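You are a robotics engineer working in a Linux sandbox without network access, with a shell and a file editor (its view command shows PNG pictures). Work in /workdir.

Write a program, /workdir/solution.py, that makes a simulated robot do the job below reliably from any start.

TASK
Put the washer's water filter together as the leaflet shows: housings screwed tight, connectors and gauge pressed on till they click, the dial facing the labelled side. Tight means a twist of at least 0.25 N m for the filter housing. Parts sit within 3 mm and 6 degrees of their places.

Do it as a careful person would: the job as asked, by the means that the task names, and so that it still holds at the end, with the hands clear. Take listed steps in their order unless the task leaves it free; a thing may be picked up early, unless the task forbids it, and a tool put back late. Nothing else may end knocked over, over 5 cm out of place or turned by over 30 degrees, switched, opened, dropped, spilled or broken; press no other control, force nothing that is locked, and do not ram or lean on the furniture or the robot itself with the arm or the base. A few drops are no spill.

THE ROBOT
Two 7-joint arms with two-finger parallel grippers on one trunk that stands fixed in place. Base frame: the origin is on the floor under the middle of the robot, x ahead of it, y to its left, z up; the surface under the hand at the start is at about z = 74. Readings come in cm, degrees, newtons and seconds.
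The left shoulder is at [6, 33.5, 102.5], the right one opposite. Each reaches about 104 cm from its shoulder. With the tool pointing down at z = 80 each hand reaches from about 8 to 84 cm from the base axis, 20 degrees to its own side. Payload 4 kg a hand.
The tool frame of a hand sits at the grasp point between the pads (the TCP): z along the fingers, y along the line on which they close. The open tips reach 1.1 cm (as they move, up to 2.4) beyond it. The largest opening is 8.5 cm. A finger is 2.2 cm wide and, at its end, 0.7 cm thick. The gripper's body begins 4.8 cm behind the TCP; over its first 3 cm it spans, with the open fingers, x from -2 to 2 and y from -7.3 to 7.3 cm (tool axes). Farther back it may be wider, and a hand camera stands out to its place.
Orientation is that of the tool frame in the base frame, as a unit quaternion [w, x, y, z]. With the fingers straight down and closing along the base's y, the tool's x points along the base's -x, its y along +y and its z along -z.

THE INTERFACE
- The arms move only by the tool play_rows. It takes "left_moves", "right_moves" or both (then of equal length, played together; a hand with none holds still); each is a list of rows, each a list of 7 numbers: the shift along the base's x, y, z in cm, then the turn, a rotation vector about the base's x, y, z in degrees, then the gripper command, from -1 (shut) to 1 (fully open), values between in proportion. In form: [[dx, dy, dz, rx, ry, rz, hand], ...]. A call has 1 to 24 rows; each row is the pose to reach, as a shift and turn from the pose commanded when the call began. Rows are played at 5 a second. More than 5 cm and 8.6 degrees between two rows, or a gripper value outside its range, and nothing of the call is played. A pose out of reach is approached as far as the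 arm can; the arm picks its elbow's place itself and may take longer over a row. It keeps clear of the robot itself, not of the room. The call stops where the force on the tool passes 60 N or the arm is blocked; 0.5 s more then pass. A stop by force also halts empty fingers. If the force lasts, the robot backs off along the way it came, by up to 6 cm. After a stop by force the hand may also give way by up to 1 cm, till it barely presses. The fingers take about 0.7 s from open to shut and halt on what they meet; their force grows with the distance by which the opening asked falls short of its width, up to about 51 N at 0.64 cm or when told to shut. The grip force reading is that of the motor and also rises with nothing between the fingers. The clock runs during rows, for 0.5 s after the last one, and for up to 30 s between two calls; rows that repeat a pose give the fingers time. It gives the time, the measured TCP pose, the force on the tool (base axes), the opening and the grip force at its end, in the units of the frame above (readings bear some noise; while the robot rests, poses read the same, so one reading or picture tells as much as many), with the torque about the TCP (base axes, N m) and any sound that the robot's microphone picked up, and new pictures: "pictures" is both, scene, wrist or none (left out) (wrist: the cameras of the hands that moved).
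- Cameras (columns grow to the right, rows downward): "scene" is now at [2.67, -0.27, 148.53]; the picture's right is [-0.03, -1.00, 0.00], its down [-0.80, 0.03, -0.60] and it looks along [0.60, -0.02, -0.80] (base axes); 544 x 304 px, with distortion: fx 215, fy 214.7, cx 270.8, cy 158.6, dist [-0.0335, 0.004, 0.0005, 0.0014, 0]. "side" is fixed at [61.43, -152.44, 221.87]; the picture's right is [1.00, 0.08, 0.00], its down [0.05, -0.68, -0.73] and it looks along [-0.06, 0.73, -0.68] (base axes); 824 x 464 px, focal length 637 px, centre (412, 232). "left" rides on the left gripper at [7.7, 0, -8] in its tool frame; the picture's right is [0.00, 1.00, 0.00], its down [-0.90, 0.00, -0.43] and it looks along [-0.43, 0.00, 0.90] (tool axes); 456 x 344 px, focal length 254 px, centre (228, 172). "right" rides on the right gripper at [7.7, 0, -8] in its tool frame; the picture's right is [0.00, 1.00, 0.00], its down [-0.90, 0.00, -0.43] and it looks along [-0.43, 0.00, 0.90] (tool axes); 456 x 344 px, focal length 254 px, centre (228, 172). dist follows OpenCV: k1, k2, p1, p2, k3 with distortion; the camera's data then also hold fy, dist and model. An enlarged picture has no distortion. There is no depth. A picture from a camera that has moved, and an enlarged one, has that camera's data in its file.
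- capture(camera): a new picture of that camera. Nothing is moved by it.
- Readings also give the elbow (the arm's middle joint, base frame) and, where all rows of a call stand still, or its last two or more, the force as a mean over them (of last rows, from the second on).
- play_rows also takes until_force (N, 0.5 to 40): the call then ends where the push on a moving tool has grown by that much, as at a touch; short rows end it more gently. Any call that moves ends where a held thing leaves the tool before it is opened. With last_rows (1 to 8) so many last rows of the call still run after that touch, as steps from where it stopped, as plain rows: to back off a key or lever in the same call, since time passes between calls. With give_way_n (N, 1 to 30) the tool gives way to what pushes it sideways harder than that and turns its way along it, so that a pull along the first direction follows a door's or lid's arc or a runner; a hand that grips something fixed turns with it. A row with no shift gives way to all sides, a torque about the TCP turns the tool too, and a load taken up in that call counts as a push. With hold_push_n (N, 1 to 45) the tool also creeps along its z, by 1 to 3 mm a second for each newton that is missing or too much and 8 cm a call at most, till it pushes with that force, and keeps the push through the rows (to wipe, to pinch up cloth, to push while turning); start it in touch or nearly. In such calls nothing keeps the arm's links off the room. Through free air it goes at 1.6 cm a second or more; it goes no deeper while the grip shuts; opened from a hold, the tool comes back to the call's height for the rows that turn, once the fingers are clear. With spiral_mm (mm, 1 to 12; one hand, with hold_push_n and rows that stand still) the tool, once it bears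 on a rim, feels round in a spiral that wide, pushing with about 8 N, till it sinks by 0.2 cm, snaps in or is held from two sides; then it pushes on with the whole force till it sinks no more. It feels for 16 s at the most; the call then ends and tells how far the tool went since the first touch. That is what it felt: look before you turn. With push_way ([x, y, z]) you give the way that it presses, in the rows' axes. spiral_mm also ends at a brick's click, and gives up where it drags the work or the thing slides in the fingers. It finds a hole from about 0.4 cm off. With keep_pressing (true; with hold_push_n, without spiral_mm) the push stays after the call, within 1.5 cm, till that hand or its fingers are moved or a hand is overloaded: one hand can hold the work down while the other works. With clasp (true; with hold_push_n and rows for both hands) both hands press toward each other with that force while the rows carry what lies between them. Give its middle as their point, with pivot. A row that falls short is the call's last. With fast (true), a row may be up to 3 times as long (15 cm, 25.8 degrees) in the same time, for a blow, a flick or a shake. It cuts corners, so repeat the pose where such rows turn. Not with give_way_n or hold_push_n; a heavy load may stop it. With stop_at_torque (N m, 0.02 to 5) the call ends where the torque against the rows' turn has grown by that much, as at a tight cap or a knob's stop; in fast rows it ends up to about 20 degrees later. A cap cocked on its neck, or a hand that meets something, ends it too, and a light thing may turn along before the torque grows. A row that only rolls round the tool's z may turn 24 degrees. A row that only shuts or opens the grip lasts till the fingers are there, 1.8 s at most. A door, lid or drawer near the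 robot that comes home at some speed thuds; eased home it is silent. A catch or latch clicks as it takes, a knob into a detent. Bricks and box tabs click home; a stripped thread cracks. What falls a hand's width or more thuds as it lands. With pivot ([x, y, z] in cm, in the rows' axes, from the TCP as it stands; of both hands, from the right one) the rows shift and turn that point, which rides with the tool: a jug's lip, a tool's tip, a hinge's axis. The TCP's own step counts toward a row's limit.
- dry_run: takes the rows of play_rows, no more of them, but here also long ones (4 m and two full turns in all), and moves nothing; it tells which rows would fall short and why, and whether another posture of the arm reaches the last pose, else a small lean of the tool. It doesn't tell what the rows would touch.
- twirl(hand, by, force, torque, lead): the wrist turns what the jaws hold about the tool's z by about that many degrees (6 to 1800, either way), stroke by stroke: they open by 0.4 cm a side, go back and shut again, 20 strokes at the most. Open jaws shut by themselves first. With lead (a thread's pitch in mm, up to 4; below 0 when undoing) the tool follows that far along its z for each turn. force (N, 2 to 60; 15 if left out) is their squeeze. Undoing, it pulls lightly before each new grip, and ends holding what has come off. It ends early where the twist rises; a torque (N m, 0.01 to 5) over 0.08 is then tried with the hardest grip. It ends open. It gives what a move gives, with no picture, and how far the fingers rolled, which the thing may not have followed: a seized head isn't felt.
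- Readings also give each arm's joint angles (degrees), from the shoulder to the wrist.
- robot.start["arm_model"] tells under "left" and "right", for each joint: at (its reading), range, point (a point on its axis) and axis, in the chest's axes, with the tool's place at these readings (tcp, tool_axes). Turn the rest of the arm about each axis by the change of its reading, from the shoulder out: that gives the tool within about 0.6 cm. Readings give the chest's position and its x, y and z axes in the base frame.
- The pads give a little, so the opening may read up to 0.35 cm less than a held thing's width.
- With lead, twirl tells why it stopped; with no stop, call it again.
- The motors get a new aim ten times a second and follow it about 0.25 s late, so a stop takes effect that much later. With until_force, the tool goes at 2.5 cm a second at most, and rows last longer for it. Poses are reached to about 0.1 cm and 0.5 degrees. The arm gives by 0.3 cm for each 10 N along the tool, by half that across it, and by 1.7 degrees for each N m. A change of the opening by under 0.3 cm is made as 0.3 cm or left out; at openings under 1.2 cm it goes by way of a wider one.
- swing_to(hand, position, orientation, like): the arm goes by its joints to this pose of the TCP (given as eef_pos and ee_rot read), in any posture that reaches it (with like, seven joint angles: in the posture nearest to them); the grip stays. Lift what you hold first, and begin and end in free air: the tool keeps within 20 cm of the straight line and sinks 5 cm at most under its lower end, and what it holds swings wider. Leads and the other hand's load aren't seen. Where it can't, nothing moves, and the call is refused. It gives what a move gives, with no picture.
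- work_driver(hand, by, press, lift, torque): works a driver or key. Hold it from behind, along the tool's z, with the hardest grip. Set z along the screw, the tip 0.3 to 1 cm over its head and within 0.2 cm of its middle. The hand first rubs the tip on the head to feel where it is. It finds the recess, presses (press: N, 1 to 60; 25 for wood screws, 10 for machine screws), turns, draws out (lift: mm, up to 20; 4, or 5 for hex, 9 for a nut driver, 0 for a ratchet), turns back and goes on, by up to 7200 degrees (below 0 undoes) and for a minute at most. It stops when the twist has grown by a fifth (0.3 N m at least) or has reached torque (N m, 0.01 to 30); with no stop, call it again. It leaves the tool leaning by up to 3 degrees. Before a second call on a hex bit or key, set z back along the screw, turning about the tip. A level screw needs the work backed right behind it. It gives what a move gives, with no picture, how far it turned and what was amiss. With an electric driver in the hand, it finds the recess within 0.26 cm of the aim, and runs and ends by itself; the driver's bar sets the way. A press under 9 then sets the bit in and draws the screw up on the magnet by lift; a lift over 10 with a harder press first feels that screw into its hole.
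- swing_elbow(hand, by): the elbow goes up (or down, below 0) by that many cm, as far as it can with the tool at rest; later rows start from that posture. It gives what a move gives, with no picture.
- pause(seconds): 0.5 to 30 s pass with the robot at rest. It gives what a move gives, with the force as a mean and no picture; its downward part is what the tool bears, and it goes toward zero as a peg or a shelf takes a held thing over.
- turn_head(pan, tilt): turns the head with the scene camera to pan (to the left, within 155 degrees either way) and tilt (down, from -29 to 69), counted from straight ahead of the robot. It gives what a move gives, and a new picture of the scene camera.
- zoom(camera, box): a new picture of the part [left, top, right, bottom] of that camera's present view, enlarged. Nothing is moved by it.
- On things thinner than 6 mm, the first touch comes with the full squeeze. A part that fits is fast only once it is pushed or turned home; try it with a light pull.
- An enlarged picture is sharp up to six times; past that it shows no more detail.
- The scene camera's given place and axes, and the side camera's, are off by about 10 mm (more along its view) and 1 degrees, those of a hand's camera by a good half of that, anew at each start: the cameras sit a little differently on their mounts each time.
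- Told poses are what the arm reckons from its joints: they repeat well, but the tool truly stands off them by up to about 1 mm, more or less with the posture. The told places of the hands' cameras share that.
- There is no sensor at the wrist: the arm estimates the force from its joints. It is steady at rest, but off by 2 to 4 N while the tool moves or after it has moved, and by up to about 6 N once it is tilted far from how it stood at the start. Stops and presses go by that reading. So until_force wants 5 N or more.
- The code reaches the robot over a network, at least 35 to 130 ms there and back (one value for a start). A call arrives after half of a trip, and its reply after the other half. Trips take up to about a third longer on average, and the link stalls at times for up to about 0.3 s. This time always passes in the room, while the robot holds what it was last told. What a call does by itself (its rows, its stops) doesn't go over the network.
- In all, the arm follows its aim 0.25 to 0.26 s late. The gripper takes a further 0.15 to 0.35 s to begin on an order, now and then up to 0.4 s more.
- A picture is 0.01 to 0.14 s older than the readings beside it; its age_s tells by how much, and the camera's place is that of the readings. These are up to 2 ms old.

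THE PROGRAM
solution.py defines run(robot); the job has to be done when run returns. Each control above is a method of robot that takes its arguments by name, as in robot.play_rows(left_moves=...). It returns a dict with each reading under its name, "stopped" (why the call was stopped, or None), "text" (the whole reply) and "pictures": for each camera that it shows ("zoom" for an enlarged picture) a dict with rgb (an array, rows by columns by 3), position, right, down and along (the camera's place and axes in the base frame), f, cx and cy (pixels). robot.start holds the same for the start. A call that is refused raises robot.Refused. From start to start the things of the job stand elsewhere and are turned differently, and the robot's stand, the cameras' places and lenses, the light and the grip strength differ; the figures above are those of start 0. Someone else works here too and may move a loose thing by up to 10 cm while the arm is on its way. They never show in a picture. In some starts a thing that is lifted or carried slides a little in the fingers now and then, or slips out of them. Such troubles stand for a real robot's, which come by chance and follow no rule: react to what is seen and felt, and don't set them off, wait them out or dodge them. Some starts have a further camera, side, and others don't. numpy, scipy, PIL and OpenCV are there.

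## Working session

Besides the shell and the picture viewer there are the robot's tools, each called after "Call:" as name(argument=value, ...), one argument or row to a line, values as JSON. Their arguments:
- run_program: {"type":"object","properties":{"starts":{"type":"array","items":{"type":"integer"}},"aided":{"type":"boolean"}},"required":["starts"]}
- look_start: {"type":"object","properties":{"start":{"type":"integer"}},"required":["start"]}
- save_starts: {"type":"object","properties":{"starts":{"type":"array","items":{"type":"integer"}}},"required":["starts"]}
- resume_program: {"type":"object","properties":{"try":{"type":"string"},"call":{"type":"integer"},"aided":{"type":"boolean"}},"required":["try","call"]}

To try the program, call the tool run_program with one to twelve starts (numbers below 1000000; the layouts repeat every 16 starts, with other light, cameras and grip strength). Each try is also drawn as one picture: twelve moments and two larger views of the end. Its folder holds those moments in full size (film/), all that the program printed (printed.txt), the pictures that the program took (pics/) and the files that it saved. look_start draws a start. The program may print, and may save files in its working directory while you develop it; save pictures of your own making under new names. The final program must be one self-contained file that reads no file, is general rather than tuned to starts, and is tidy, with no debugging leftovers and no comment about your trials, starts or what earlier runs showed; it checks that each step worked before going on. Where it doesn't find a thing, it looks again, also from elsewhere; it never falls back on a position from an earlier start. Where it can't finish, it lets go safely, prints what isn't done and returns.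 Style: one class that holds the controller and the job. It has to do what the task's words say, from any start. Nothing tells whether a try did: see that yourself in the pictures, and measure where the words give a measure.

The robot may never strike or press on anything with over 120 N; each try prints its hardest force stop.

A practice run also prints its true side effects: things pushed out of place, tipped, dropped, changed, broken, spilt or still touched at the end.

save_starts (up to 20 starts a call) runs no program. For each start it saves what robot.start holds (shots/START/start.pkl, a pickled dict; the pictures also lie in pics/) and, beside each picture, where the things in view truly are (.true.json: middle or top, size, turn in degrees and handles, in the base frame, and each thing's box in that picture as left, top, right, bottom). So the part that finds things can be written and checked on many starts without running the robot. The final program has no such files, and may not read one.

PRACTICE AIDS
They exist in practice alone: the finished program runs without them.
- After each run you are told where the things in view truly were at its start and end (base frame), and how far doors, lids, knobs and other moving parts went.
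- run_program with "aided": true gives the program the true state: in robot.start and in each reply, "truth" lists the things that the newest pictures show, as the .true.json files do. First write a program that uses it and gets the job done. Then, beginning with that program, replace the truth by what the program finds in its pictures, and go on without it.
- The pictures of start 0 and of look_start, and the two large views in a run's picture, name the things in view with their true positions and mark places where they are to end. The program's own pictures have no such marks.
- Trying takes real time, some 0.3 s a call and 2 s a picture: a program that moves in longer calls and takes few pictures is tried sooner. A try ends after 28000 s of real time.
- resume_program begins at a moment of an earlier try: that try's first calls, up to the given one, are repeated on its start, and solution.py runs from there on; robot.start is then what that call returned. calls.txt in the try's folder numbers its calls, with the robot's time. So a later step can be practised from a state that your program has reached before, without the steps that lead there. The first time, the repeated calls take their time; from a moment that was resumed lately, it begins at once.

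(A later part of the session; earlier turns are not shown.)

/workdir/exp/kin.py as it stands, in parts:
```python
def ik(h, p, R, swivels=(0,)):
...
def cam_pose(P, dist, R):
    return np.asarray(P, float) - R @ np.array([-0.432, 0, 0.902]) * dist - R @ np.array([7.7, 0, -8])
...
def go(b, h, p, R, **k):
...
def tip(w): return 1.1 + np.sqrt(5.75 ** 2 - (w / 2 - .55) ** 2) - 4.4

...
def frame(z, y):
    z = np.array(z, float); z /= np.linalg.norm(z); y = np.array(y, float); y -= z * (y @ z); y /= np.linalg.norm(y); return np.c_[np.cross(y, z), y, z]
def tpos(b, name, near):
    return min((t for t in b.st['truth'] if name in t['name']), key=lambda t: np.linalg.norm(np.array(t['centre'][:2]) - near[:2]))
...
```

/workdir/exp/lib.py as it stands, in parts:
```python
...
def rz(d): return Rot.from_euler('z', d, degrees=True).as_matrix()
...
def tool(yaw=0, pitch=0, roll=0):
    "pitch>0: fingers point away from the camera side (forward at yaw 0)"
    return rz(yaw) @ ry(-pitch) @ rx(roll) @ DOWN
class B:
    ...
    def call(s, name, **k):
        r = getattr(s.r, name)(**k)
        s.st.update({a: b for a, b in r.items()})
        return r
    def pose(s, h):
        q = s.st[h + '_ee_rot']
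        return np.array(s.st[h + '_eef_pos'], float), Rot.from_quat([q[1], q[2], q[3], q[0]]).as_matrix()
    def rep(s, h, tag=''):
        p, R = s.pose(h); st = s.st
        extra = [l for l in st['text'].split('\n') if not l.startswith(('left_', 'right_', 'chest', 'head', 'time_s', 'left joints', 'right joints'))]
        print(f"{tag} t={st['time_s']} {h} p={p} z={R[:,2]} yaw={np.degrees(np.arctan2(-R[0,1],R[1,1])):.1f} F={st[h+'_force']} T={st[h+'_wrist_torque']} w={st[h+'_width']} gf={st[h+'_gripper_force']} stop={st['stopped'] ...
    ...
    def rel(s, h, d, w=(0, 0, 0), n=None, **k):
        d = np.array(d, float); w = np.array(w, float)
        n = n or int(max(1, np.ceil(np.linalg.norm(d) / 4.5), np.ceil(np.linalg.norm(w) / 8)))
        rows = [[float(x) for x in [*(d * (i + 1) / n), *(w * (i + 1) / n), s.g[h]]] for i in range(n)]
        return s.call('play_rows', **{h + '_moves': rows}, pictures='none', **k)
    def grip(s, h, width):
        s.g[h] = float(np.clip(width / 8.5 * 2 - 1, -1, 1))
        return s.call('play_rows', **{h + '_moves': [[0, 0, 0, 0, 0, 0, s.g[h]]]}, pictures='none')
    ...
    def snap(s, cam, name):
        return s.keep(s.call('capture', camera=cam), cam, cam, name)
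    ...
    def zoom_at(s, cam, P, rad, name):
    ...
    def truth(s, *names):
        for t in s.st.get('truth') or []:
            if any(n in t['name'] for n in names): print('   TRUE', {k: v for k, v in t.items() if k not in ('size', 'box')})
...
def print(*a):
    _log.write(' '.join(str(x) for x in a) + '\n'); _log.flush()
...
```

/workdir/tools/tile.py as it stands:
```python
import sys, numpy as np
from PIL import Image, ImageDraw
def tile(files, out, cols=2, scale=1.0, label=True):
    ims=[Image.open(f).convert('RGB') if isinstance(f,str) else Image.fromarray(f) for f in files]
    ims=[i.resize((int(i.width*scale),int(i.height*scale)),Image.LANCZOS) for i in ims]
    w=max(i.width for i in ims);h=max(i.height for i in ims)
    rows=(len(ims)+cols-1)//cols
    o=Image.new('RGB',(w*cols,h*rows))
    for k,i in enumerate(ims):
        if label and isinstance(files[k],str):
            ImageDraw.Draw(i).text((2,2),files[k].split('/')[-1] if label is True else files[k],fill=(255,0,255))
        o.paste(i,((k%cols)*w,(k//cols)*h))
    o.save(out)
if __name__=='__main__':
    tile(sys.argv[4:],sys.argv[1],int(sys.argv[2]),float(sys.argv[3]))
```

```bash
cd /workdir; R=$(ls -d runs/* | tail -1); cut -c1-420 $R/log.txt; cat $R/calls.txt | tail -22 | tr '\n' ';'; python3 tools/tile.py view/a.png 4 0.8 $R/upright.png $R/stands.png $R/stands_z.png $R/topheld.png $R/over.png $R/down.png $R/done.png
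```

```text
[array([ 37.55,  64.21, -11.12,  64.19,  22.93,  99.08,  15.27]), array([ 28.39,  67.58, -32.74,  64.19,  36.65, 105.1 ,   4.55])]
   TRUE filter housing [41.9, 11.9, 88.6] [5.7, 5.7, 9.7] yaw -67.0 tilt 3 {}
GO err=[0.02 0.   0.86] q=[45.4, 62.8, 7.1, 65.8, 11.6, 95.4, 25.4] t=66.1 p=[42.12 11.7  81.14] z=[-0.32  0.66 -0.68] yaw=112.7 F=[-0.6, 2.4, 1.7] T=[-0.27, -0.13, -0.04] w=5.18 gf=50.2 stopped in row 1 (left hand): the force on the tool changed by as much as was asked; the commanded pose now lies on the row's line, as far along as the tool got
 t=66.1 p=[42.12 11.7  81.14] z=[-0.32  0.66 -0.68] yaw=112.7 F=[-0.6, 2.4, 1.7] T=[-0.27, -0.13, -0.04] w=5.18 gf=50.2 stopped in row 1 (left hand): the force on the tool changed by as much as was asked; the commanded pose now lies on the row's line, as far along as the tool got
   TRUE filter housing [41.9, 12.0, 79.0] [5.7, 5.7, 9.7] yaw -67.0 tilt 4 {}
   TRUE filter housing [41.7, 11.8, 78.8] [5.7, 5.7, 9.7] yaw -67.0 tilt 0 {}
top grip t=74.1 p=[41.68 11.81 82.71] z=[ 0. -0. -1.] yaw=90.1 F=[0.7, 1.1, 0.3] T=[-0.15, 0.1, -0.02] w=5.18 gf=50.1
   TRUE filter housing [56.2, -11.2, 94.3] [5.7, 5.7, 9.7] yaw -67.0 tilt 0 {}
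 t=80.9 p=[ 55.96 -11.14  93.9 ] z=[-0.  0. -1.] yaw=90.3 F=[0.3, -1.0, 0.8] T=[0.15, 0.1, 0.08] w=5.18 gf=50.0
 t=83.7 p=[ 56.02 -11.15  88.44] z=[-0.  0. -1.] yaw=90.3 F=[-0.3, -0.1, 0.1] T=[-0.13, -0.05, -0.04] w=5.18 gf=50.0
GO err=[-0.12  0.03  1.65] q=[40.0, 59.0, -4.6, 43.4, 4.1, 77.9, 46.6] t=85.3 p=[ 55.88 -11.17  86.65] z=[-0.  0. -1.] yaw=90.2 F=[-1.9, 0.8, 2.1] T=[0.05, 0.19, 0.0] w=5.18 gf=49.6 stopped in row 1 (left hand): the force on the tool changed by as much as was asked; the commanded pose now lies on the row's line, as far along as the tool got
down t=85.3 p=[ 55.88 -11.17  86.65] z=[-0.  0. -1.] yaw=90.2 F=[-1.9, 0.8, 2.1] T=[0.05, 0.19, 0.0] w=5.18 gf=49.6 stopped in row 1 (left hand): the force on the tool changed by as much as was asked; the commanded pose now lies on the row's line, as far along as the tool got
   TRUE filter housing [56.0, -11.2, 82.8] [5.7, 5.7, 9.7] yaw -67.0 tilt 0 {}
[40.0, 59.0, -4.6, 43.4, 4.1, 77.9, 46.6]
twirl t=93.3 p=[ 56.05 -11.34  86.53] z=[-0.  0. -1.] yaw=-30.0 F=[1.4, 1.3, -0.6] T=[-0.07, 0.36, -0.03] w=6.46 gf=0.1 fingers rolled: 120.0 strokes: 2
   TRUE filter housing [56.0, -11.2, 82.7] [5.7, 5.7, 9.7] yaw 173.0 tilt 0 {}
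[32.9, 62.1, -28.8, 41.9, 25.6, 80.5, 158.0]
twirl t=110.8 p=[ 55.83 -11.2   86.53] z=[ 0.    0.01 -1.  ] yaw=-30.1 F=[0.7, -0.2, 1.0] T=[-0.02, 0.32, -0.16] w=6.43 gf=0.1 fingers rolled: 120.0 strokes: 2
   TRUE filter housing [56.0, -11.2, 82.6] [5.7, 5.7, 9.7] yaw 53.0 tilt 0 {}
[32.8, 61.8, -29.4, 42.6, 26.4, 80.4, 157.5]
twirl t=127.6 p=[ 55.88 -11.27  86.45] z=[ 0.    0.01 -1.  ] yaw=-30.1 F=[0.9, -0.2, 1.0] T=[0.05, 0.31, -0.09] w=6.43 gf=0.1 fingers rolled: 120.0 strokes: 2
   TRUE filter housing [56.0, -11.2, 82.5] [5.7, 5.7, 9.7] yaw -67.0 tilt 0 {}
[32.9, 62.2, -29.8, 42.1, 27.1, 80.7, 157.4]
twirl t=144.5 p=[ 55.85 -11.2   86.36] z=[ 0.    0.01 -1.  ] yaw=-30.4 F=[-0.2, 0.3, 0.0] T=[-0.09, 0.05, -0.03] w=6.46 gf=0.1 fingers rolled: 120.0 strokes: 2
   TRUE filter housing [56.0, -11.2, 82.5] [5.7, 5.7, 9.7] yaw 173.0 tilt 0 {}
[32.5, 61.9, -30.4, 43.1, 27.6, 80.0, 157.2]
twirl t=161.3 p=[ 55.93 -11.17  86.32] z=[ 0.01  0.   -1.  ] yaw=-30.3 F=[0.6, -1.2, -0.1] T=[0.17, 0.18, -0.17] w=6.56 gf=0.1 fingers rolled: 120.0 strokes: 2
   TRUE filter housing [56.0, -11.2, 82.4] [5.7, 5.7, 9.7] yaw 53.0 tilt 0 {}
[32.3, 62.0, -30.7, 43.1, 27.7, 79.9, 157.2]
twirl t=178.6 p=[ 55.88 -11.3   86.27] z=[ 0.01  0.01 -1.  ] yaw=-30.4 F=[0.4, -0.3, 1.1] T=[-0.01, 0.16, -0.08] w=6.43 gf=0.1 fingers rolled: 120.0 strokes: 2
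   TRUE filter housing [56.0, -11.2, 82.3] [5.7, 5.7, 9.7] yaw -67.0 tilt 0 {}
[32.5, 62.1, -30.8, 43.0, 28.0, 80.0, 157.0]
twirl t=195.8 p=[ 55.95 -11.16  86.25] z=[ 0.01  0.01 -1.  ] yaw=-30.5 F=[0.1, 0.0, 0.9] T=[0.02, 0.08, -0.02] w=6.46 gf=0.0 fingers rolled: 120.0 strokes: 2
   TRUE filter housing [56.0, -11.2, 82.2] [5.7, 5.7, 9.7] yaw 173.0 tilt 0 {}
[32.3, 62.2, -31.0, 43.0, 28.2, 80.1, 157.2]
twirl t=213.0 p=[ 55.88 -11.21  86.21] z=[ 0.    0.01 -1.  ] yaw=-30.6 F=[0.5, 0.0, 0.7] T=[-0.04, 0.12, -0.08] w=6.56 gf=0.1 fingers rolled: 120.0 strokes: 2
   TRUE filter housing [56.0, -11.2, 82.1] [5.7, 5.7, 9.7] yaw 52.0 tilt 0 {}
[32.3, 62.3, -31.3, 42.9, 28.3, 80.2, 157.2]
   TRUE sealing ring [56.0, -11.2, 76.9] [5.5, 5.5, 0.5] yaw -90.0 tilt 0 {}
   TRUE resin cartridge [56.0, -11.2, 82.3] [3.8, 3.8, 8.0] yaw -56.0 tilt 0 {}
   TRUE filter housing [56.0, -11.2, 82.1] [5.7, 5.7, 9.7] yaw 52.0 tilt 0 {}
55 72.2 s play_rows;56 74.1 s play_rows;57 75.4 s play_rows;58 75.5 s capture;59 78.5 s play_rows;60 78.6 s capture;61 80.9 s play_rows;62 83.7 s play_rows;63 85.3 s play_rows;64 85.4 s capture;65 93.3 s twirl;66 110.8 s twirl;67 127.6 s twirl;68 144.5 s twirl;69 161.3 s twirl;70 178.6 s twirl;71 195.8 s twirl;72 213.0 s twirl;73 214.0 s play_rows;74 215.9 s play_rows;75 216.0 s capture;76 216.1 s zoom;
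```

View /workdir/view/a.png

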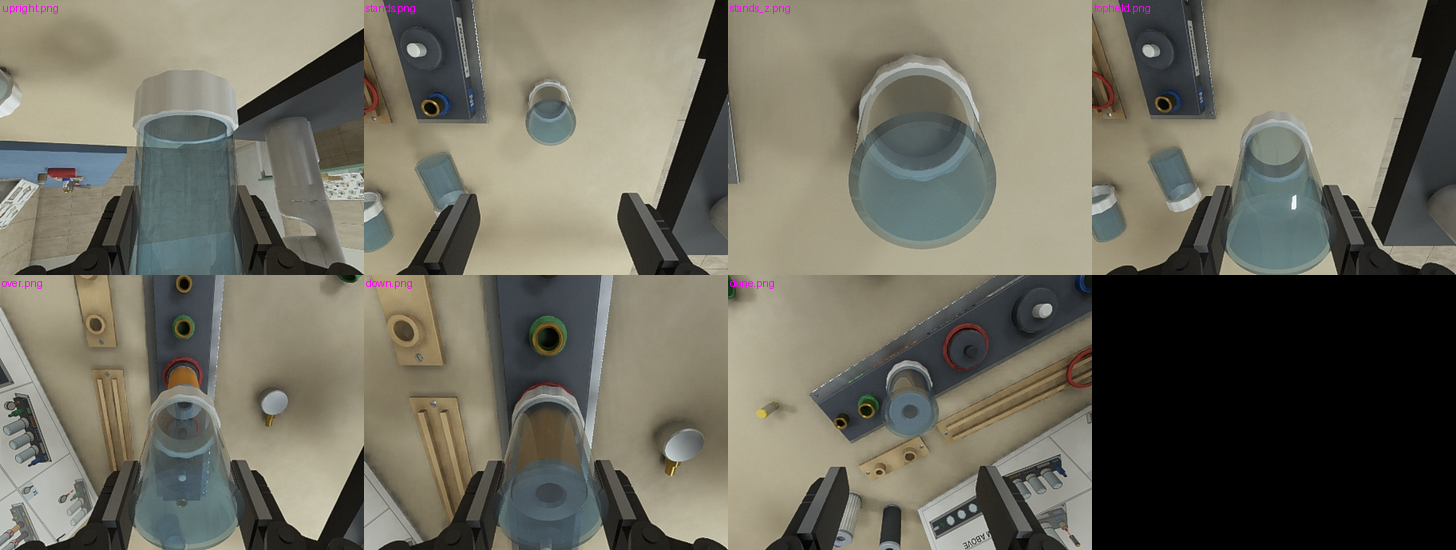

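```bash
cd /workdir; cat > exp/e7.py <<'EOF'
def run(robot):
    b = B(robot); h = 'left'; b.g[h] = 6.5 / 4.25 - 1
    b.call('pause', seconds=.5); b.snap('scene', 's0')
    def show(tag):
        b.rep(h, tag); b.truth('housing', near=b.pose(h)[0])
    b.rel(h, [0, 0, 0], [0, 0, 288], n=12); show('back'); print(b.st['left_joint angles'])
    b.grip(h, 0); show('grip')
    for i in range(26):
        r = b.rel(h, [0, 0, -.007], [0, 0, -10], n=4); show('turn')
        if abs(b.st['left_wrist_torque'][2]) > 2.5 or 'crack' in r['text']: break
    b.grip(h, 6.5); show('open')
EOF
cat exp/lib.py exp/kin.py exp/e7.py > solution.py
```

```text
(no output)
```

Call:
resume_program(
  try="008_start0",
  call=72,
  aided=true,
)

```text
start 0: the program ran to its end; ended at 259 s after 31 calls; force stops 0; side effects: none; picture: runs/009_start0/film.png
truly, at the start (base frame, cm): sealing ring middle [67.5, 10.7, 75.4], turned -90.0 degrees; sediment cartridge middle [72.0, -33.7, 78.0], turned 159.0 degrees; sealing ring middle [67.5, 2.0, 75.4], turned -90.0 degrees; carbon cartridge middle [78.9, -28.6, 78.0], turned -29.0 degrees; sealing ring middle [67.5, -6.7, 75.4], turned -90.0 degrees; resin cartridge middle [62.5, -31.5, 78.0], turned -56.0 degrees; mesh strainer middle [49.5, -31.3, 75.6], turned 34.0 degrees; filter housing middle [40.3, 6.8, 76.8], turned 65.0 degrees; filter housing middle [58.2, 25.2, 76.8], turned -79.0 degrees; filter housing middle [73.2, 33.5, 76.8], turned 87.0 degrees; inlet connector middle [77.0, -41.1, 75.4], turned 151.0 degrees; outlet connector middle [34.4, -26.0, 75.4], turned -124.0 degrees; pressure gauge middle [41.5, -5.4, 75.0], turned 3.0 degrees; leaflet middle [86.5, -1.4, 87.3], turned -79.0 degrees
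truly, at the end (base frame, cm): sealing ring middle [67.5, 10.7, 75.4], turned -90.0 degrees; sediment cartridge middle [72.0, -33.7, 78.0], turned 159.0 degrees; sealing ring middle [55.9, -3.0, 76.9], turned -91.0 degrees; carbon cartridge middle [78.9, -28.6, 78.0], turned -29.0 degrees; sealing ring middle [56.0, -11.2, 76.9], turned -92.0 degrees; resin cartridge middle [56.0, -11.2, 82.3], turned -56.0 degrees; mesh strainer middle [49.5, -31.3, 75.6], turned 34.0 degrees; filter housing middle [56.0, -11.2, 82.0], turned -73.0 degrees; filter housing middle [58.2, 25.2, 76.8], turned -79.0 degrees; filter housing middle [73.2, 33.5, 76.8], turned 87.0 degrees; inlet connector middle [77.0, -41.1, 75.4], turned 151.0 degrees; outlet connector middle [34.4, -26.0, 75.4], turned -124.0 degrees; pressure gauge middle [41.5, -5.4, 75.0], turned 3.0 degrees; leaflet middle [86.5, -1.4, 87.3], turned -79.0 degrees
```

```bash
cd /workdir; R=$(ls -d runs/* | tail -1); cut -c1-320 $R/log.txt | sed 's/ z=\[[^]]*\]//; s/TRUE filter housing//; s/\[5.7, 5.7, 9.7\]//; s/tilt.*//' | tr '\n' ' ' | sed 's/turn t/\nt/g'
```

```text
back t=219.5 p=[ 55.82 -11.2   86.17] yaw=-102.5 F=[0.0, -0.1, 1.1] T=[0.02, 0.11, 0.06] w=6.56 gf=0.0     [56.0, -11.2, 82.1]  yaw 52.0  [59.5, 65.2, 58.6, 47.4, -50.9, 85.6, -98.0] grip t=221.4 p=[ 55.82 -11.23  86.17] yaw=-102.3 F=[-0.8, 0.8, -0.5] T=[0.05, 0.46, -0.08] w=5.18 gf=50.6     [56.0, -11.2, 82.1]  yaw 52.0  
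t=222.7 p=[ 55.84 -11.22  86.16] yaw=-112.6 F=[0.9, 0.6, 0.1] T=[-0.23, -0.1, -0.09] w=5.18 gf=50.2     [56.0, -11.2, 82.1]  yaw 42.0  
t=224.1 p=[ 55.84 -11.23  86.15] yaw=-122.5 F=[4.4, -2.5, 0.3] T=[0.59, 0.95, -0.14] w=5.18 gf=50.1     [56.0, -11.2, 82.1]  yaw 32.0  
t=225.5 p=[ 55.85 -11.23  86.14] yaw=-132.8 F=[3.0, -0.5, 0.1] T=[-0.36, 0.07, -0.09] w=5.18 gf=50.3     [56.0, -11.2, 82.1]  yaw 21.0  
t=226.8 p=[ 55.86 -11.23  86.13] yaw=-142.4 F=[2.4, -2.9, 0.6] T=[0.93, 0.66, 0.02] w=5.18 gf=49.2     [56.0, -11.2, 82.1]  yaw 12.0  
t=228.2 p=[ 55.86 -11.24  86.12] yaw=-152.7 F=[3.3, -2.0, 0.8] T=[-0.18, 0.19, 0.02] w=5.18 gf=49.8     [56.0, -11.2, 82.1]  yaw 1.0  
t=229.6 p=[ 55.86 -11.23  86.13] yaw=-162.5 F=[1.9, -2.1, 1.3] T=[1.0, 0.42, 0.03] w=5.18 gf=50.2     [56.0, -11.2, 82.1]  yaw -8.0  
t=230.9 p=[ 55.86 -11.24  86.13] yaw=-172.4 F=[1.4, -0.6, 1.4] T=[-0.11, 0.08, 0.01] w=5.18 gf=50.3     [56.0, -11.2, 82.1]  yaw -18.0  
t=232.3 p=[ 55.87 -11.24  86.12] yaw=177.5 F=[2.2, -2.4, 0.6] T=[0.73, 0.32, -0.16] w=5.18 gf=50.7     [56.0, -11.2, 82.1]  yaw -29.0  
t=233.7 p=[ 55.86 -11.25  86.11] yaw=167.3 F=[1.2, -0.4, 0.3] T=[-0.43, 0.14, -0.08] w=5.18 gf=49.9     [56.0, -11.2, 82.1]  yaw -39.0  
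t=235.1 p=[ 55.87 -11.25  86.11] yaw=157.6 F=[0.9, 0.1, 1.2] T=[-0.37, 0.27, 0.02] w=5.18 gf=50.3     [56.0, -11.2, 82.1]  yaw -49.0  
t=236.4 p=[ 55.87 -11.26  86.1 ] yaw=147.7 F=[0.7, -0.1, 0.4] T=[0.04, 0.31, -0.15] w=5.18 gf=50.0     [56.0, -11.2, 82.1]  yaw -58.0  
t=237.8 p=[ 55.87 -11.26  86.1 ] yaw=138.8 F=[1.2, -3.3, 0.2] T=[0.05, 0.01, 0.58] w=5.18 gf=50.0     [56.0, -11.2, 82.0]  yaw -67.0  
t=239.3 p=[ 55.83 -11.23  86.09] yaw=128.3 F=[0.0, 0.3, 0.4] T=[-0.09, 0.0, 0.46] w=5.15 gf=49.0     [56.0, -11.2, 82.0]  yaw -68.0  
t=240.8 p=[ 55.9  -11.36  86.1 ] yaw=119.4 F=[3.8, -5.0, 0.7] T=[-0.2, 0.81, 1.09] w=5.12 gf=47.6     [56.0, -11.2, 82.0]  yaw -70.0  
t=242.2 p=[ 55.85 -11.23  86.07] yaw=109.0 F=[0.1, -0.8, 3.7] T=[0.15, 0.18, 0.85] w=5.18 gf=50.2     [56.0, -11.2, 82.0]  yaw -71.0  
t=243.6 p=[ 55.86 -11.23  86.06] yaw=98.3 F=[0.8, -2.1, 2.9] T=[0.31, 0.51, 0.17] w=5.12 gf=47.3     [56.0, -11.2, 82.0]  yaw -71.0  
t=244.9 p=[ 55.86 -11.19  86.04] yaw=89.1 F=[0.1, -0.5, 1.6] T=[0.01, 0.02, 0.9] w=5.18 gf=50.4     [56.0, -11.2, 82.0]  yaw -72.0  
t=246.3 p=[ 55.87 -11.23  86.03] yaw=77.9 F=[-0.3, -0.7, 0.4] T=[0.07, 0.06, 0.31] w=5.15 gf=48.0     [56.0, -11.2, 82.0]  yaw -72.0  
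t=247.7 p=[ 55.85 -11.27  86.02] yaw=69.3 F=[0.5, -3.9, 2.7] T=[0.31, 0.48, 0.86] w=5.15 gf=49.1     [56.0, -11.2, 82.0]  yaw -72.0  
t=249.1 p=[ 55.85 -11.23  86.03] yaw=58.7 F=[-0.9, 1.4, 1.1] T=[-0.15, -0.02, 0.61] w=5.15 gf=50.1     [56.0, -11.2, 82.0]  yaw -72.0  
t=250.4 p=[ 55.99 -11.08  86.02] yaw=49.7 F=[2.1, 2.8, 0.5] T=[-1.03, -0.69, 0.82] w=5.12 gf=47.7     [56.0, -11.2, 82.0]  yaw -72.0  
t=251.8 p=[ 55.93 -11.19  85.99] yaw=38.5 F=[4.6, -2.3, 0.8] T=[0.13, 0.43, 0.73] w=5.18 gf=50.5     [56.0, -11.2, 82.0]  yaw -72.0  
t=253.2 p=[ 55.97 -11.17  85.99] yaw=29.2 F=[4.1, -2.7, 3.6] T=[0.55, 0.65, 0.75] w=5.12 gf=47.3     [56.0, -11.2, 82.0]  yaw -73.0  
t=254.5 p=[ 55.87 -11.26  85.98] yaw=19.1 F=[2.3, -2.6, 1.4] T=[-0.1, 0.1, 0.81] w=5.18 gf=50.5     [56.0, -11.2, 82.0]  yaw -73.0  
t=255.9 p=[ 55.87 -11.27  85.98] yaw=8.1 F=[2.4, -2.0, 0.3] T=[-0.37, -0.1, 0.31] w=5.12 gf=47.6     [56.0, -11.2, 82.0]  yaw -73.0  
t=257.2 p=[ 55.86 -11.27  85.98] yaw=-0.6 F=[-0.4, -1.7, 1.8] T=[-0.19, 0.25, 0.88] w=5.15 gf=49.8     [56.0, -11.2, 82.0]  yaw -73.0  open t=258.6 p=[ 55.87 -11.21  85.93] yaw=-2.6 F=[-0.3, 0.5, -0.7] T=[-0.08, 0.19, -0.11] w=6.56 gf=0.1     [56.0, -11.2, 82.0]  yaw -73.0  
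```

```bash
cd /workdir
cat > exp/e8.py <<'EOF'
def views(b, h, P, rad, name, poses):
    for k, (yaw, pitch) in enumerate(poses):
        R = tool(yaw, pitch); go(b, h, cam_pose(P, 26, R), R); b.zoom_at(h, P, rad, f'{name}{k}')
def run(robot):
    b = B(robot); h = 'right'
    go(b, 'left', [40, 42, 105], tool(20))
    b.snap('scene', 's0')
    R = tool(0); b.grip(h, 6)
    go(b, h, [62.5, -31.5, 92], R); go(b, h, [62.5, -31.5, 81.5], R); b.grip(h, 0)
    go(b, h, [62.5, -31.5, 92], R); go(b, h, [56, -3, 92], R); go(b, h, [56, -3, 88], R)
    go(b, h, [56, -3, 85], R, until_force=8); b.grip(h, 6); go(b, h, [56, -3, 98], R); b.grip(h, 8.5)
    views(b, h, [49.5, -31.3, 75.6], 3, 'str', [(-90, 25), (-20, 15)])
    views(b, h, [34.4, -26, 75.4], 5, 'out', [(-20, -20), (-120, 10)])
    views(b, h, [41.5, -5.4, 75], 5, 'gau', [(-120, 10), (0, 10), (0, -20)])
    views(b, h, [72, -33.7, 78], 7, 'sed', [(0, 25), (-80, 10)])
    # strainer
    R = tool(-90); b.grip(h, 3.5)
    go(b, h, [49.5, -31.3, 90], R); go(b, h, [49.5, -31.3, 76.3 + 2.45], R); b.grip(h, 0); b.rep(h, 'strainer'); b.truth('strainer')
    go(b, h, [49.5, -31.3, 92], R); b.snap(h, 'str_held'); b.zoom_at(h, b.pose(h)[0] - [0, 0, 3], 3, 'str_heldz')
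    go(b, h, [56, 11.6, 94], R); go(b, h, [56, 11.6, 84.5], R); b.truth('strainer'); b.snap(h, 'str_over')
    go(b, h, [56, 11.6, 80], R, until_force=6); b.rep(h, 'str down'); b.truth('strainer')
    b.grip(h, 3); b.truth('strainer'); go(b, h, [56, 11.6, 92], R); b.zoom_at(h, [56, 11.6, 79], 4, 'str_done'); b.truth('strainer')
    # gauge
    a = rz(3) @ [0, -1, 0]; G = np.array([41.5, -5.4, 75.0]) + a * 1.25
    R = frame(-a - Z, np.cross(a, Z)); R = R if R[2, 0] > 0 else R @ rz(180)
    b.grip(h, 6); P = G + [0, 0, .15] - R[:, 2] * (tip(4.2) - .4) + a * -.3
    go(b, h, [45, -15, 95], tool(0)); go(b, h, P - R[:, 2] * 8, R); go(b, h, P, R, until_force=6); b.grip(h, 0); b.rep(h, 'gauge'); b.truth('gauge')
    go(b, h, P + [0, 0, 15], R); b.snap(h, 'g_held'); b.truth('gauge')
    p, R = b.pose(h); t = tpos(b, 'gauge', p); a = rz(t['yaw']) @ [0, -1, 0]; foot = R.T @ (np.array(t['centre']) - a * 3.35 - p)
    T = Rot.from_rotvec(np.cross(a, Z) * np.pi / 2).as_matrix(); R2 = T @ R; R2 = rz(-np.degrees(np.arctan2(R2[1, 2], R2[0, 2])) - 10) @ R2
    P = np.array([67.5, -23.8, 76.3]) - R2 @ foot; print(ik(h, P, R2, (10, 30)))
    go(b, h, [55, -20, 98], tool(-90, 0)); go(b, h, P + [0, 0, 10], R2); go(b, h, P + [0, 0, .8], R2); b.truth('gauge'); b.snap(h, 'g_over')
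    t = tpos(b, 'gauge', p); P[:2] += np.array([67.5, -23.8]) - t['centre'][:2]; go(b, h, P + [0, 0, .6], R2)
    go(b, h, P - [0, 0, 2.5], R2, until_force=6); b.rep(h, 'gauge down'); b.truth('gauge')
    b.grip(h, 6); go(b, h, b.pose(h)[0] - R2[:, 2] * 7, R2); b.truth('gauge'); b.zoom_at(h, [67.5, -23.8, 78], 5, 'g_stand')
    go(b, h, [62, -23.8, 95], tool(0)); b.snap('scene', 's1')
EOF
cat exp/lib.py exp/kin.py exp/e8.py > solution.py
```

```text
(no output)
```

Call:
run_program(
  starts=[0],
  aided=true,
)

```text
start 0: the program ran to its end; ended at 91 s after 63 calls; force stops 0; side effects: none; picture: runs/010_start0/film.png
truly, at the start (base frame, cm): sealing ring middle [67.5, 10.7, 75.4], turned -90.0 degrees; sediment cartridge middle [72.0, -33.7, 78.0], turned 159.0 degrees; sealing ring middle [67.5, 2.0, 75.4], turned -90.0 degrees; carbon cartridge middle [78.9, -28.6, 78.0], turned -29.0 degrees; sealing ring middle [67.5, -6.7, 75.4], turned -90.0 degrees; resin cartridge middle [62.5, -31.5, 78.0], turned -56.0 degrees; mesh strainer middle [49.5, -31.3, 75.6], turned 34.0 degrees; filter housing middle [40.3, 6.8, 76.8], turned 65.0 degrees; filter housing middle [58.2, 25.2, 76.8], turned -79.0 degrees; filter housing middle [73.2, 33.5, 76.8], turned 87.0 degrees; inlet connector middle [77.0, -41.1, 75.4], turned 151.0 degrees; outlet connector middle [34.4, -26.0, 75.4], turned -124.0 degrees; pressure gauge middle [41.5, -5.4, 75.0], turned 3.0 degrees; leaflet middle [86.5, -1.4, 87.3], turned -79.0 degrees
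truly, at the end (base frame, cm): sealing ring middle [67.5, 10.7, 75.4], turned -90.0 degrees; sediment cartridge middle [72.0, -33.7, 78.0], turned 159.0 degrees; sealing ring middle [67.5, 2.0, 75.4], turned -90.0 degrees; carbon cartridge middle [78.9, -28.6, 78.0], turned -29.0 degrees; sealing ring middle [67.5, -6.7, 75.4], turned -90.0 degrees; resin cartridge middle [56.0, -2.9, 82.3], turned -56.0 degrees; mesh strainer middle [56.0, 11.6, 79.1], turned 33.0 degrees; filter housing middle [40.3, 6.8, 76.8], turned 65.0 degrees; filter housing middle [58.2, 25.2, 76.8], turned -79.0 degrees; filter housing middle [73.2, 33.5, 76.8], turned 87.0 degrees; inlet connector middle [77.0, -41.1, 75.4], turned 151.0 degrees; outlet connector middle [34.4, -26.0, 75.4], turned -124.0 degrees; pressure gauge middle [67.5, -23.8, 78.2], turned 80.0 degrees; leaflet middle [86.5, -1.4, 87.3], turned -79.0 degrees
```

```bash
cd /workdir; R=$(ls -d runs/* | tail -1); cut -c1-200 $R/log.txt; tail -1 $R/calls.txt; python3 tools/tile.py view/a.png 4 0.8 $R/str_held.png $R/str_heldz.png $R/str_over.png $R/str_done.png $R/g_held.png $R/g_over.png $R/g_stand.png $R/sed0.png
```

```text
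GO err=[0.   0.04 0.83] q=[7.9, 56.9, -51.7, 70.2, 43.7, 72.3, 121.2] t=14.2 p=[56.   -2.96 85.83] z=[ 0.  0. -1.] yaw=-0.0 F=[-0.5, -0.1, -1.0] T=[-0.05, -0.13, -0.06] w=3.78 gf=49.9 stopped in row 1
strainer t=50.5 p=[ 49.46 -31.43  78.73] z=[-0.  0. -1.] yaw=-90.3 F=[-1.5, 0.9, -0.3] T=[-0.17, -0.24, -0.13] w=1.34 gf=50.6
   TRUE mesh strainer [49.5, -31.3, 75.6] [1.4, 1.4, 3.2] yaw 34.0 tilt 2 {}
   TRUE mesh strainer [56.0, 11.7, 81.3] [1.4, 1.4, 3.2] yaw 34.0 tilt 0 {}
GO err=[ 0.01 -0.03  3.82] q=[30.1, 65.6, -39.2, 43.3, 35.7, 79.5, 33.9] t=57.5 p=[56.01 11.57 83.82] z=[-0. -0. -1.] yaw=-89.9 F=[-1.3, -0.6, 0.0] T=[-0.06, -0.18, 0.03] w=1.34 gf=50.5 stopped in row
str down t=57.5 p=[56.01 11.57 83.82] z=[-0. -0. -1.] yaw=-89.9 F=[-1.3, -0.6, 0.0] T=[-0.06, -0.18, 0.03] w=1.34 gf=50.5 stopped in row 1 (right hand): the force on the tool changed by as much as was
   TRUE mesh strainer [56.0, 11.7, 80.6] [1.4, 1.4, 3.2] yaw 34.0 tilt 1 {}
   TRUE mesh strainer [56.0, 11.6, 79.1] [1.4, 1.4, 3.2] yaw 33.0 tilt 0 {}
   TRUE mesh strainer [56.0, 11.6, 79.1] [1.4, 1.4, 3.2] yaw 33.0 tilt 0 {}
gauge t=73.0 p=[41.55 -7.6  76.5 ] z=[-0.04  0.7  -0.71] yaw=-86.9 F=[0.1, 2.1, -2.1] T=[-0.27, 0.01, 0.02] w=4.19 gf=50.3
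   TRUE pressure gauge [41.4, -5.4, 75.0] [4.2, 2.0, 6.7] yaw 3.0 tilt 90 {}
   TRUE pressure gauge [41.4, -5.4, 89.9] [4.2, 2.0, 6.7] yaw 3.0 tilt 90 {}
[array([  9.74,  44.67, -14.29, 114.29, 125.24,  35.28,  34.43]), array([ -7.05,  51.1 , -39.95, 114.29, 121.16,  51.09,  49.42])]
   TRUE pressure gauge [67.6, -23.7, 80.5] [4.2, 2.0, 6.7] yaw 80.0 tilt 0 {}
GO err=[0.11 0.06 0.95] q=[-3.7, 52.0, -33.3, 113.7, 125.2, 47.9, 43.9] t=84.8 p=[ 66.08 -23.57  80.32] z=[ 0.7  -0.12 -0.71] yaw=-10.1 F=[1.6, -0.1, 0.0] T=[-0.19, 0.12, 0.07] w=4.19 gf=49.9 stopped 
gauge down t=84.8 p=[ 66.08 -23.57  80.32] z=[ 0.7  -0.12 -0.71] yaw=-10.1 F=[1.6, -0.1, 0.0] T=[-0.19, 0.12, 0.07] w=4.19 gf=49.9 stopped in row 1 (right hand): the force on the tool changed by as mu
   TRUE pressure gauge [67.5, -23.8, 78.2] [4.2, 2.0, 6.7] yaw 80.0 tilt 1 {}
   TRUE pressure gauge [67.5, -23.8, 78.2] [4.2, 2.0, 6.7] yaw 80.0 tilt 0 {}
63 91.3 s capture
```

View /workdir/view/a.png

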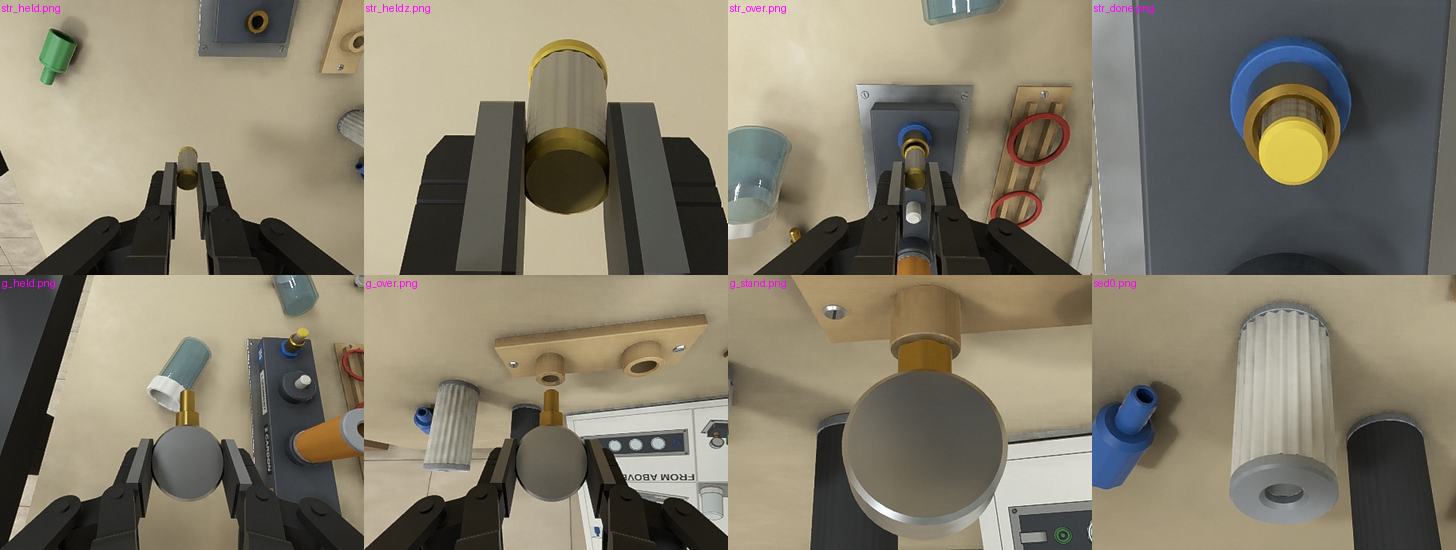

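```bash
cd /workdir; cat > exp/e9.py <<'EOF'
def run(robot):
    b = B(robot); h = 'right'; b.g[h] = 4.5 / 4.25 - 1
    b.call('pause', seconds=.5); b.snap('scene', 's0')
    R = tool(-100); go(b, h, [67.5, -23.8, 90], R); b.snap(h, 'g_top'); go(b, h, [67.5, -23.8, 81.05], R); b.grip(h, 0); b.rep(h, 'faces'); b.truth('gauge')
    go(b, h, [67.5, -23.8, 91], R); b.snap(h, 'g_held'); R = tool(-270); go(b, h, [56, -22.2, 91], R); b.truth('gauge')
    go(b, h, [56, -22.2, 85.3], R); b.truth('gauge'); b.snap(h, 'g_over')
    go(b, h, [56, -22.2, 82], R, until_force=6); b.rep(h, 'touch'); b.truth('gauge')
    for i in range(8):
        b.rel(h, [0, 0, -.2], n=2); b.rep(h, 'push'); b.truth('gauge')
        if b.st['right_force'][2] > 40: break
    p = b.pose(h)[0]; b.c.clear(); b.rel(h, [0, 0, 2.0], n=12, until_force=25); b.rep(h, 'relax'); b.truth('gauge')
    b.grip(h, 4.5); go(b, h, [56, -22.2, 95], R); b.snap(h, 'g_done'); b.truth('gauge')
    # connector
    c = np.array([34.4, -26, 75.4]); a = rz(-124) @ [1, 0, 0]; G = c - a * .5
    R = tool(-124); go(b, h, G + [0, 0, 14], R); b.grip(h, 4.6); go(b, h, [G[0], G[1], 74.4 + 2.4], R); b.grip(h, 0); b.rep(h, 'conn'); b.truth('outlet')
    go(b, h, G + [0, 0, 8], R); b.snap(h, 'c_side'); R = tool(-90); go(b, h, [43, -10, 84], R); go(b, h, [43, -10, 76.6], R, until_force=6); b.grip(h, 4.6); go(b, h, [43, -10, 88], R); b.truth('outlet')
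    t = tpos(b, 'outlet', c); c = np.array(t['centre']); a = rz(t['yaw']) @ [1, 0, 0]; G = c - a * .3
    R = frame(-a - Z, np.cross(a, Z)); R = R if R[2, 0] > 0 else R @ rz(180); P = G - R[:, 2] * 1.6 + [0, 0, .1]
    go(b, h, P - R[:, 2] * 8, R); go(b, h, P, R, until_force=6); b.grip(h, 0); b.rep(h, 'conn2'); go(b, h, P + [0, 0, 10], R); b.truth('outlet'); b.snap(h, 'c_lean')
    p, R = b.pose(h); foot = R.T @ (np.array(tpos(b, 'outlet', c)['centre']) - a * 3 - p)
    R2 = rz(0) @ Rot.from_rotvec(np.cross(a, Z) * np.pi / 2).as_matrix() @ R; R2 = rz(60 - np.degrees(np.arctan2(R2[1, 2], R2[0, 2]))) @ R2
    P = np.array([44, -8, 74]) - R2 @ foot; print(ik(h, P, R2, (10, 30)))
    go(b, h, [44, -10, 92], tool(-90)); go(b, h, P + [0, 0, 5], R2); go(b, h, P + [0, 0, .7], R2); go(b, h, P - [0, 0, .5], R2, until_force=6); b.truth('outlet')
    b.grip(h, 4.6); go(b, h, b.pose(h)[0] - R2[:, 2] * 7, R2); b.truth('outlet')
    c = np.array(tpos(b, 'outlet', c)['centre']); R = tool(-90)
    go(b, h, c + [0, 0, 12], R); b.snap(h, 'c_stands'); go(b, h, [c[0], c[1], 75.8 + 2.4], R); b.grip(h, 0); b.rep(h, 'top')
    go(b, h, [c[0], c[1], 92], R); b.snap(h, 'c_held'); go(b, h, [56, -17.6, 92], R); go(b, h, [56, -17.6, 84.2], R); b.truth('outlet')
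    go(b, h, [56, -17.6, 81], R, until_force=6); b.rep(h, 'touch'); b.truth('outlet')
    for i in range(10):
        b.rel(h, [0, 0, -.2], n=2); b.rep(h, 'push'); b.truth('outlet')
        if b.st['right_force'][2] > 40: break
    b.rel(h, [0, 0, 2.0], n=12, until_force=25); b.rep(h, 'relax'); b.truth('outlet')
    b.c.clear(); b.grip(h, 4.6); go(b, h, [56, -17.6, 95], R); b.snap(h, 'c_done'); b.truth('outlet', 'gauge')
EOF
cat exp/lib.py exp/kin.py exp/e9.py > solution.py
```

```text
(no output)
```

Call:
resume_program(
  try="010_start0",
  call=63,
  aided=true,
)

```text
start 0: the program ran to its end; ended at 209 s after 75 calls; force stops 0; side effects: none; picture: runs/011_start0/film.png
truly, at the start (base frame, cm): sealing ring middle [67.5, 10.7, 75.4], turned -90.0 degrees; sediment cartridge middle [72.0, -33.7, 78.0], turned 159.0 degrees; sealing ring middle [67.5, 2.0, 75.4], turned -90.0 degrees; carbon cartridge middle [78.9, -28.6, 78.0], turned -29.0 degrees; sealing ring middle [67.5, -6.7, 75.4], turned -90.0 degrees; resin cartridge middle [62.5, -31.5, 78.0], turned -56.0 degrees; mesh strainer middle [49.5, -31.3, 75.6], turned 34.0 degrees; filter housing middle [40.3, 6.8, 76.8], turned 65.0 degrees; filter housing middle [58.2, 25.2, 76.8], turned -79.0 degrees; filter housing middle [73.2, 33.5, 76.8], turned 87.0 degrees; inlet connector middle [77.0, -41.1, 75.4], turned 151.0 degrees; outlet connector middle [34.4, -26.0, 75.4], turned -124.0 degrees; pressure gauge middle [41.5, -5.4, 75.0], turned 3.0 degrees; leaflet middle [86.5, -1.4, 87.3], turned -79.0 degrees
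truly, at the end (base frame, cm): sealing ring middle [67.5, 10.7, 75.4], turned -90.0 degrees; sediment cartridge middle [72.0, -33.7, 78.0], turned 159.0 degrees; sealing ring middle [67.5, 2.0, 75.4], turned -90.0 degrees; carbon cartridge middle [78.9, -28.6, 78.0], turned -29.0 degrees; sealing ring middle [67.5, -6.7, 75.4], turned -90.0 degrees; resin cartridge middle [56.0, -2.9, 82.3], turned -57.0 degrees; mesh strainer middle [56.0, 11.6, 79.1], turned 33.0 degrees; filter housing middle [40.3, 6.8, 76.8], turned 65.0 degrees; filter housing middle [58.2, 25.2, 76.8], turned -79.0 degrees; filter housing middle [73.2, 33.5, 76.8], turned 87.0 degrees; inlet connector middle [77.0, -41.1, 75.4], turned 151.0 degrees; outlet connector middle [43.3, -10.3, 75.4], turned 5.0 degrees; pressure gauge middle [56.0, -22.2, 80.2], turned -90.0 degrees; leaflet middle [86.5, -1.4, 87.3], turned -79.0 degrees
```

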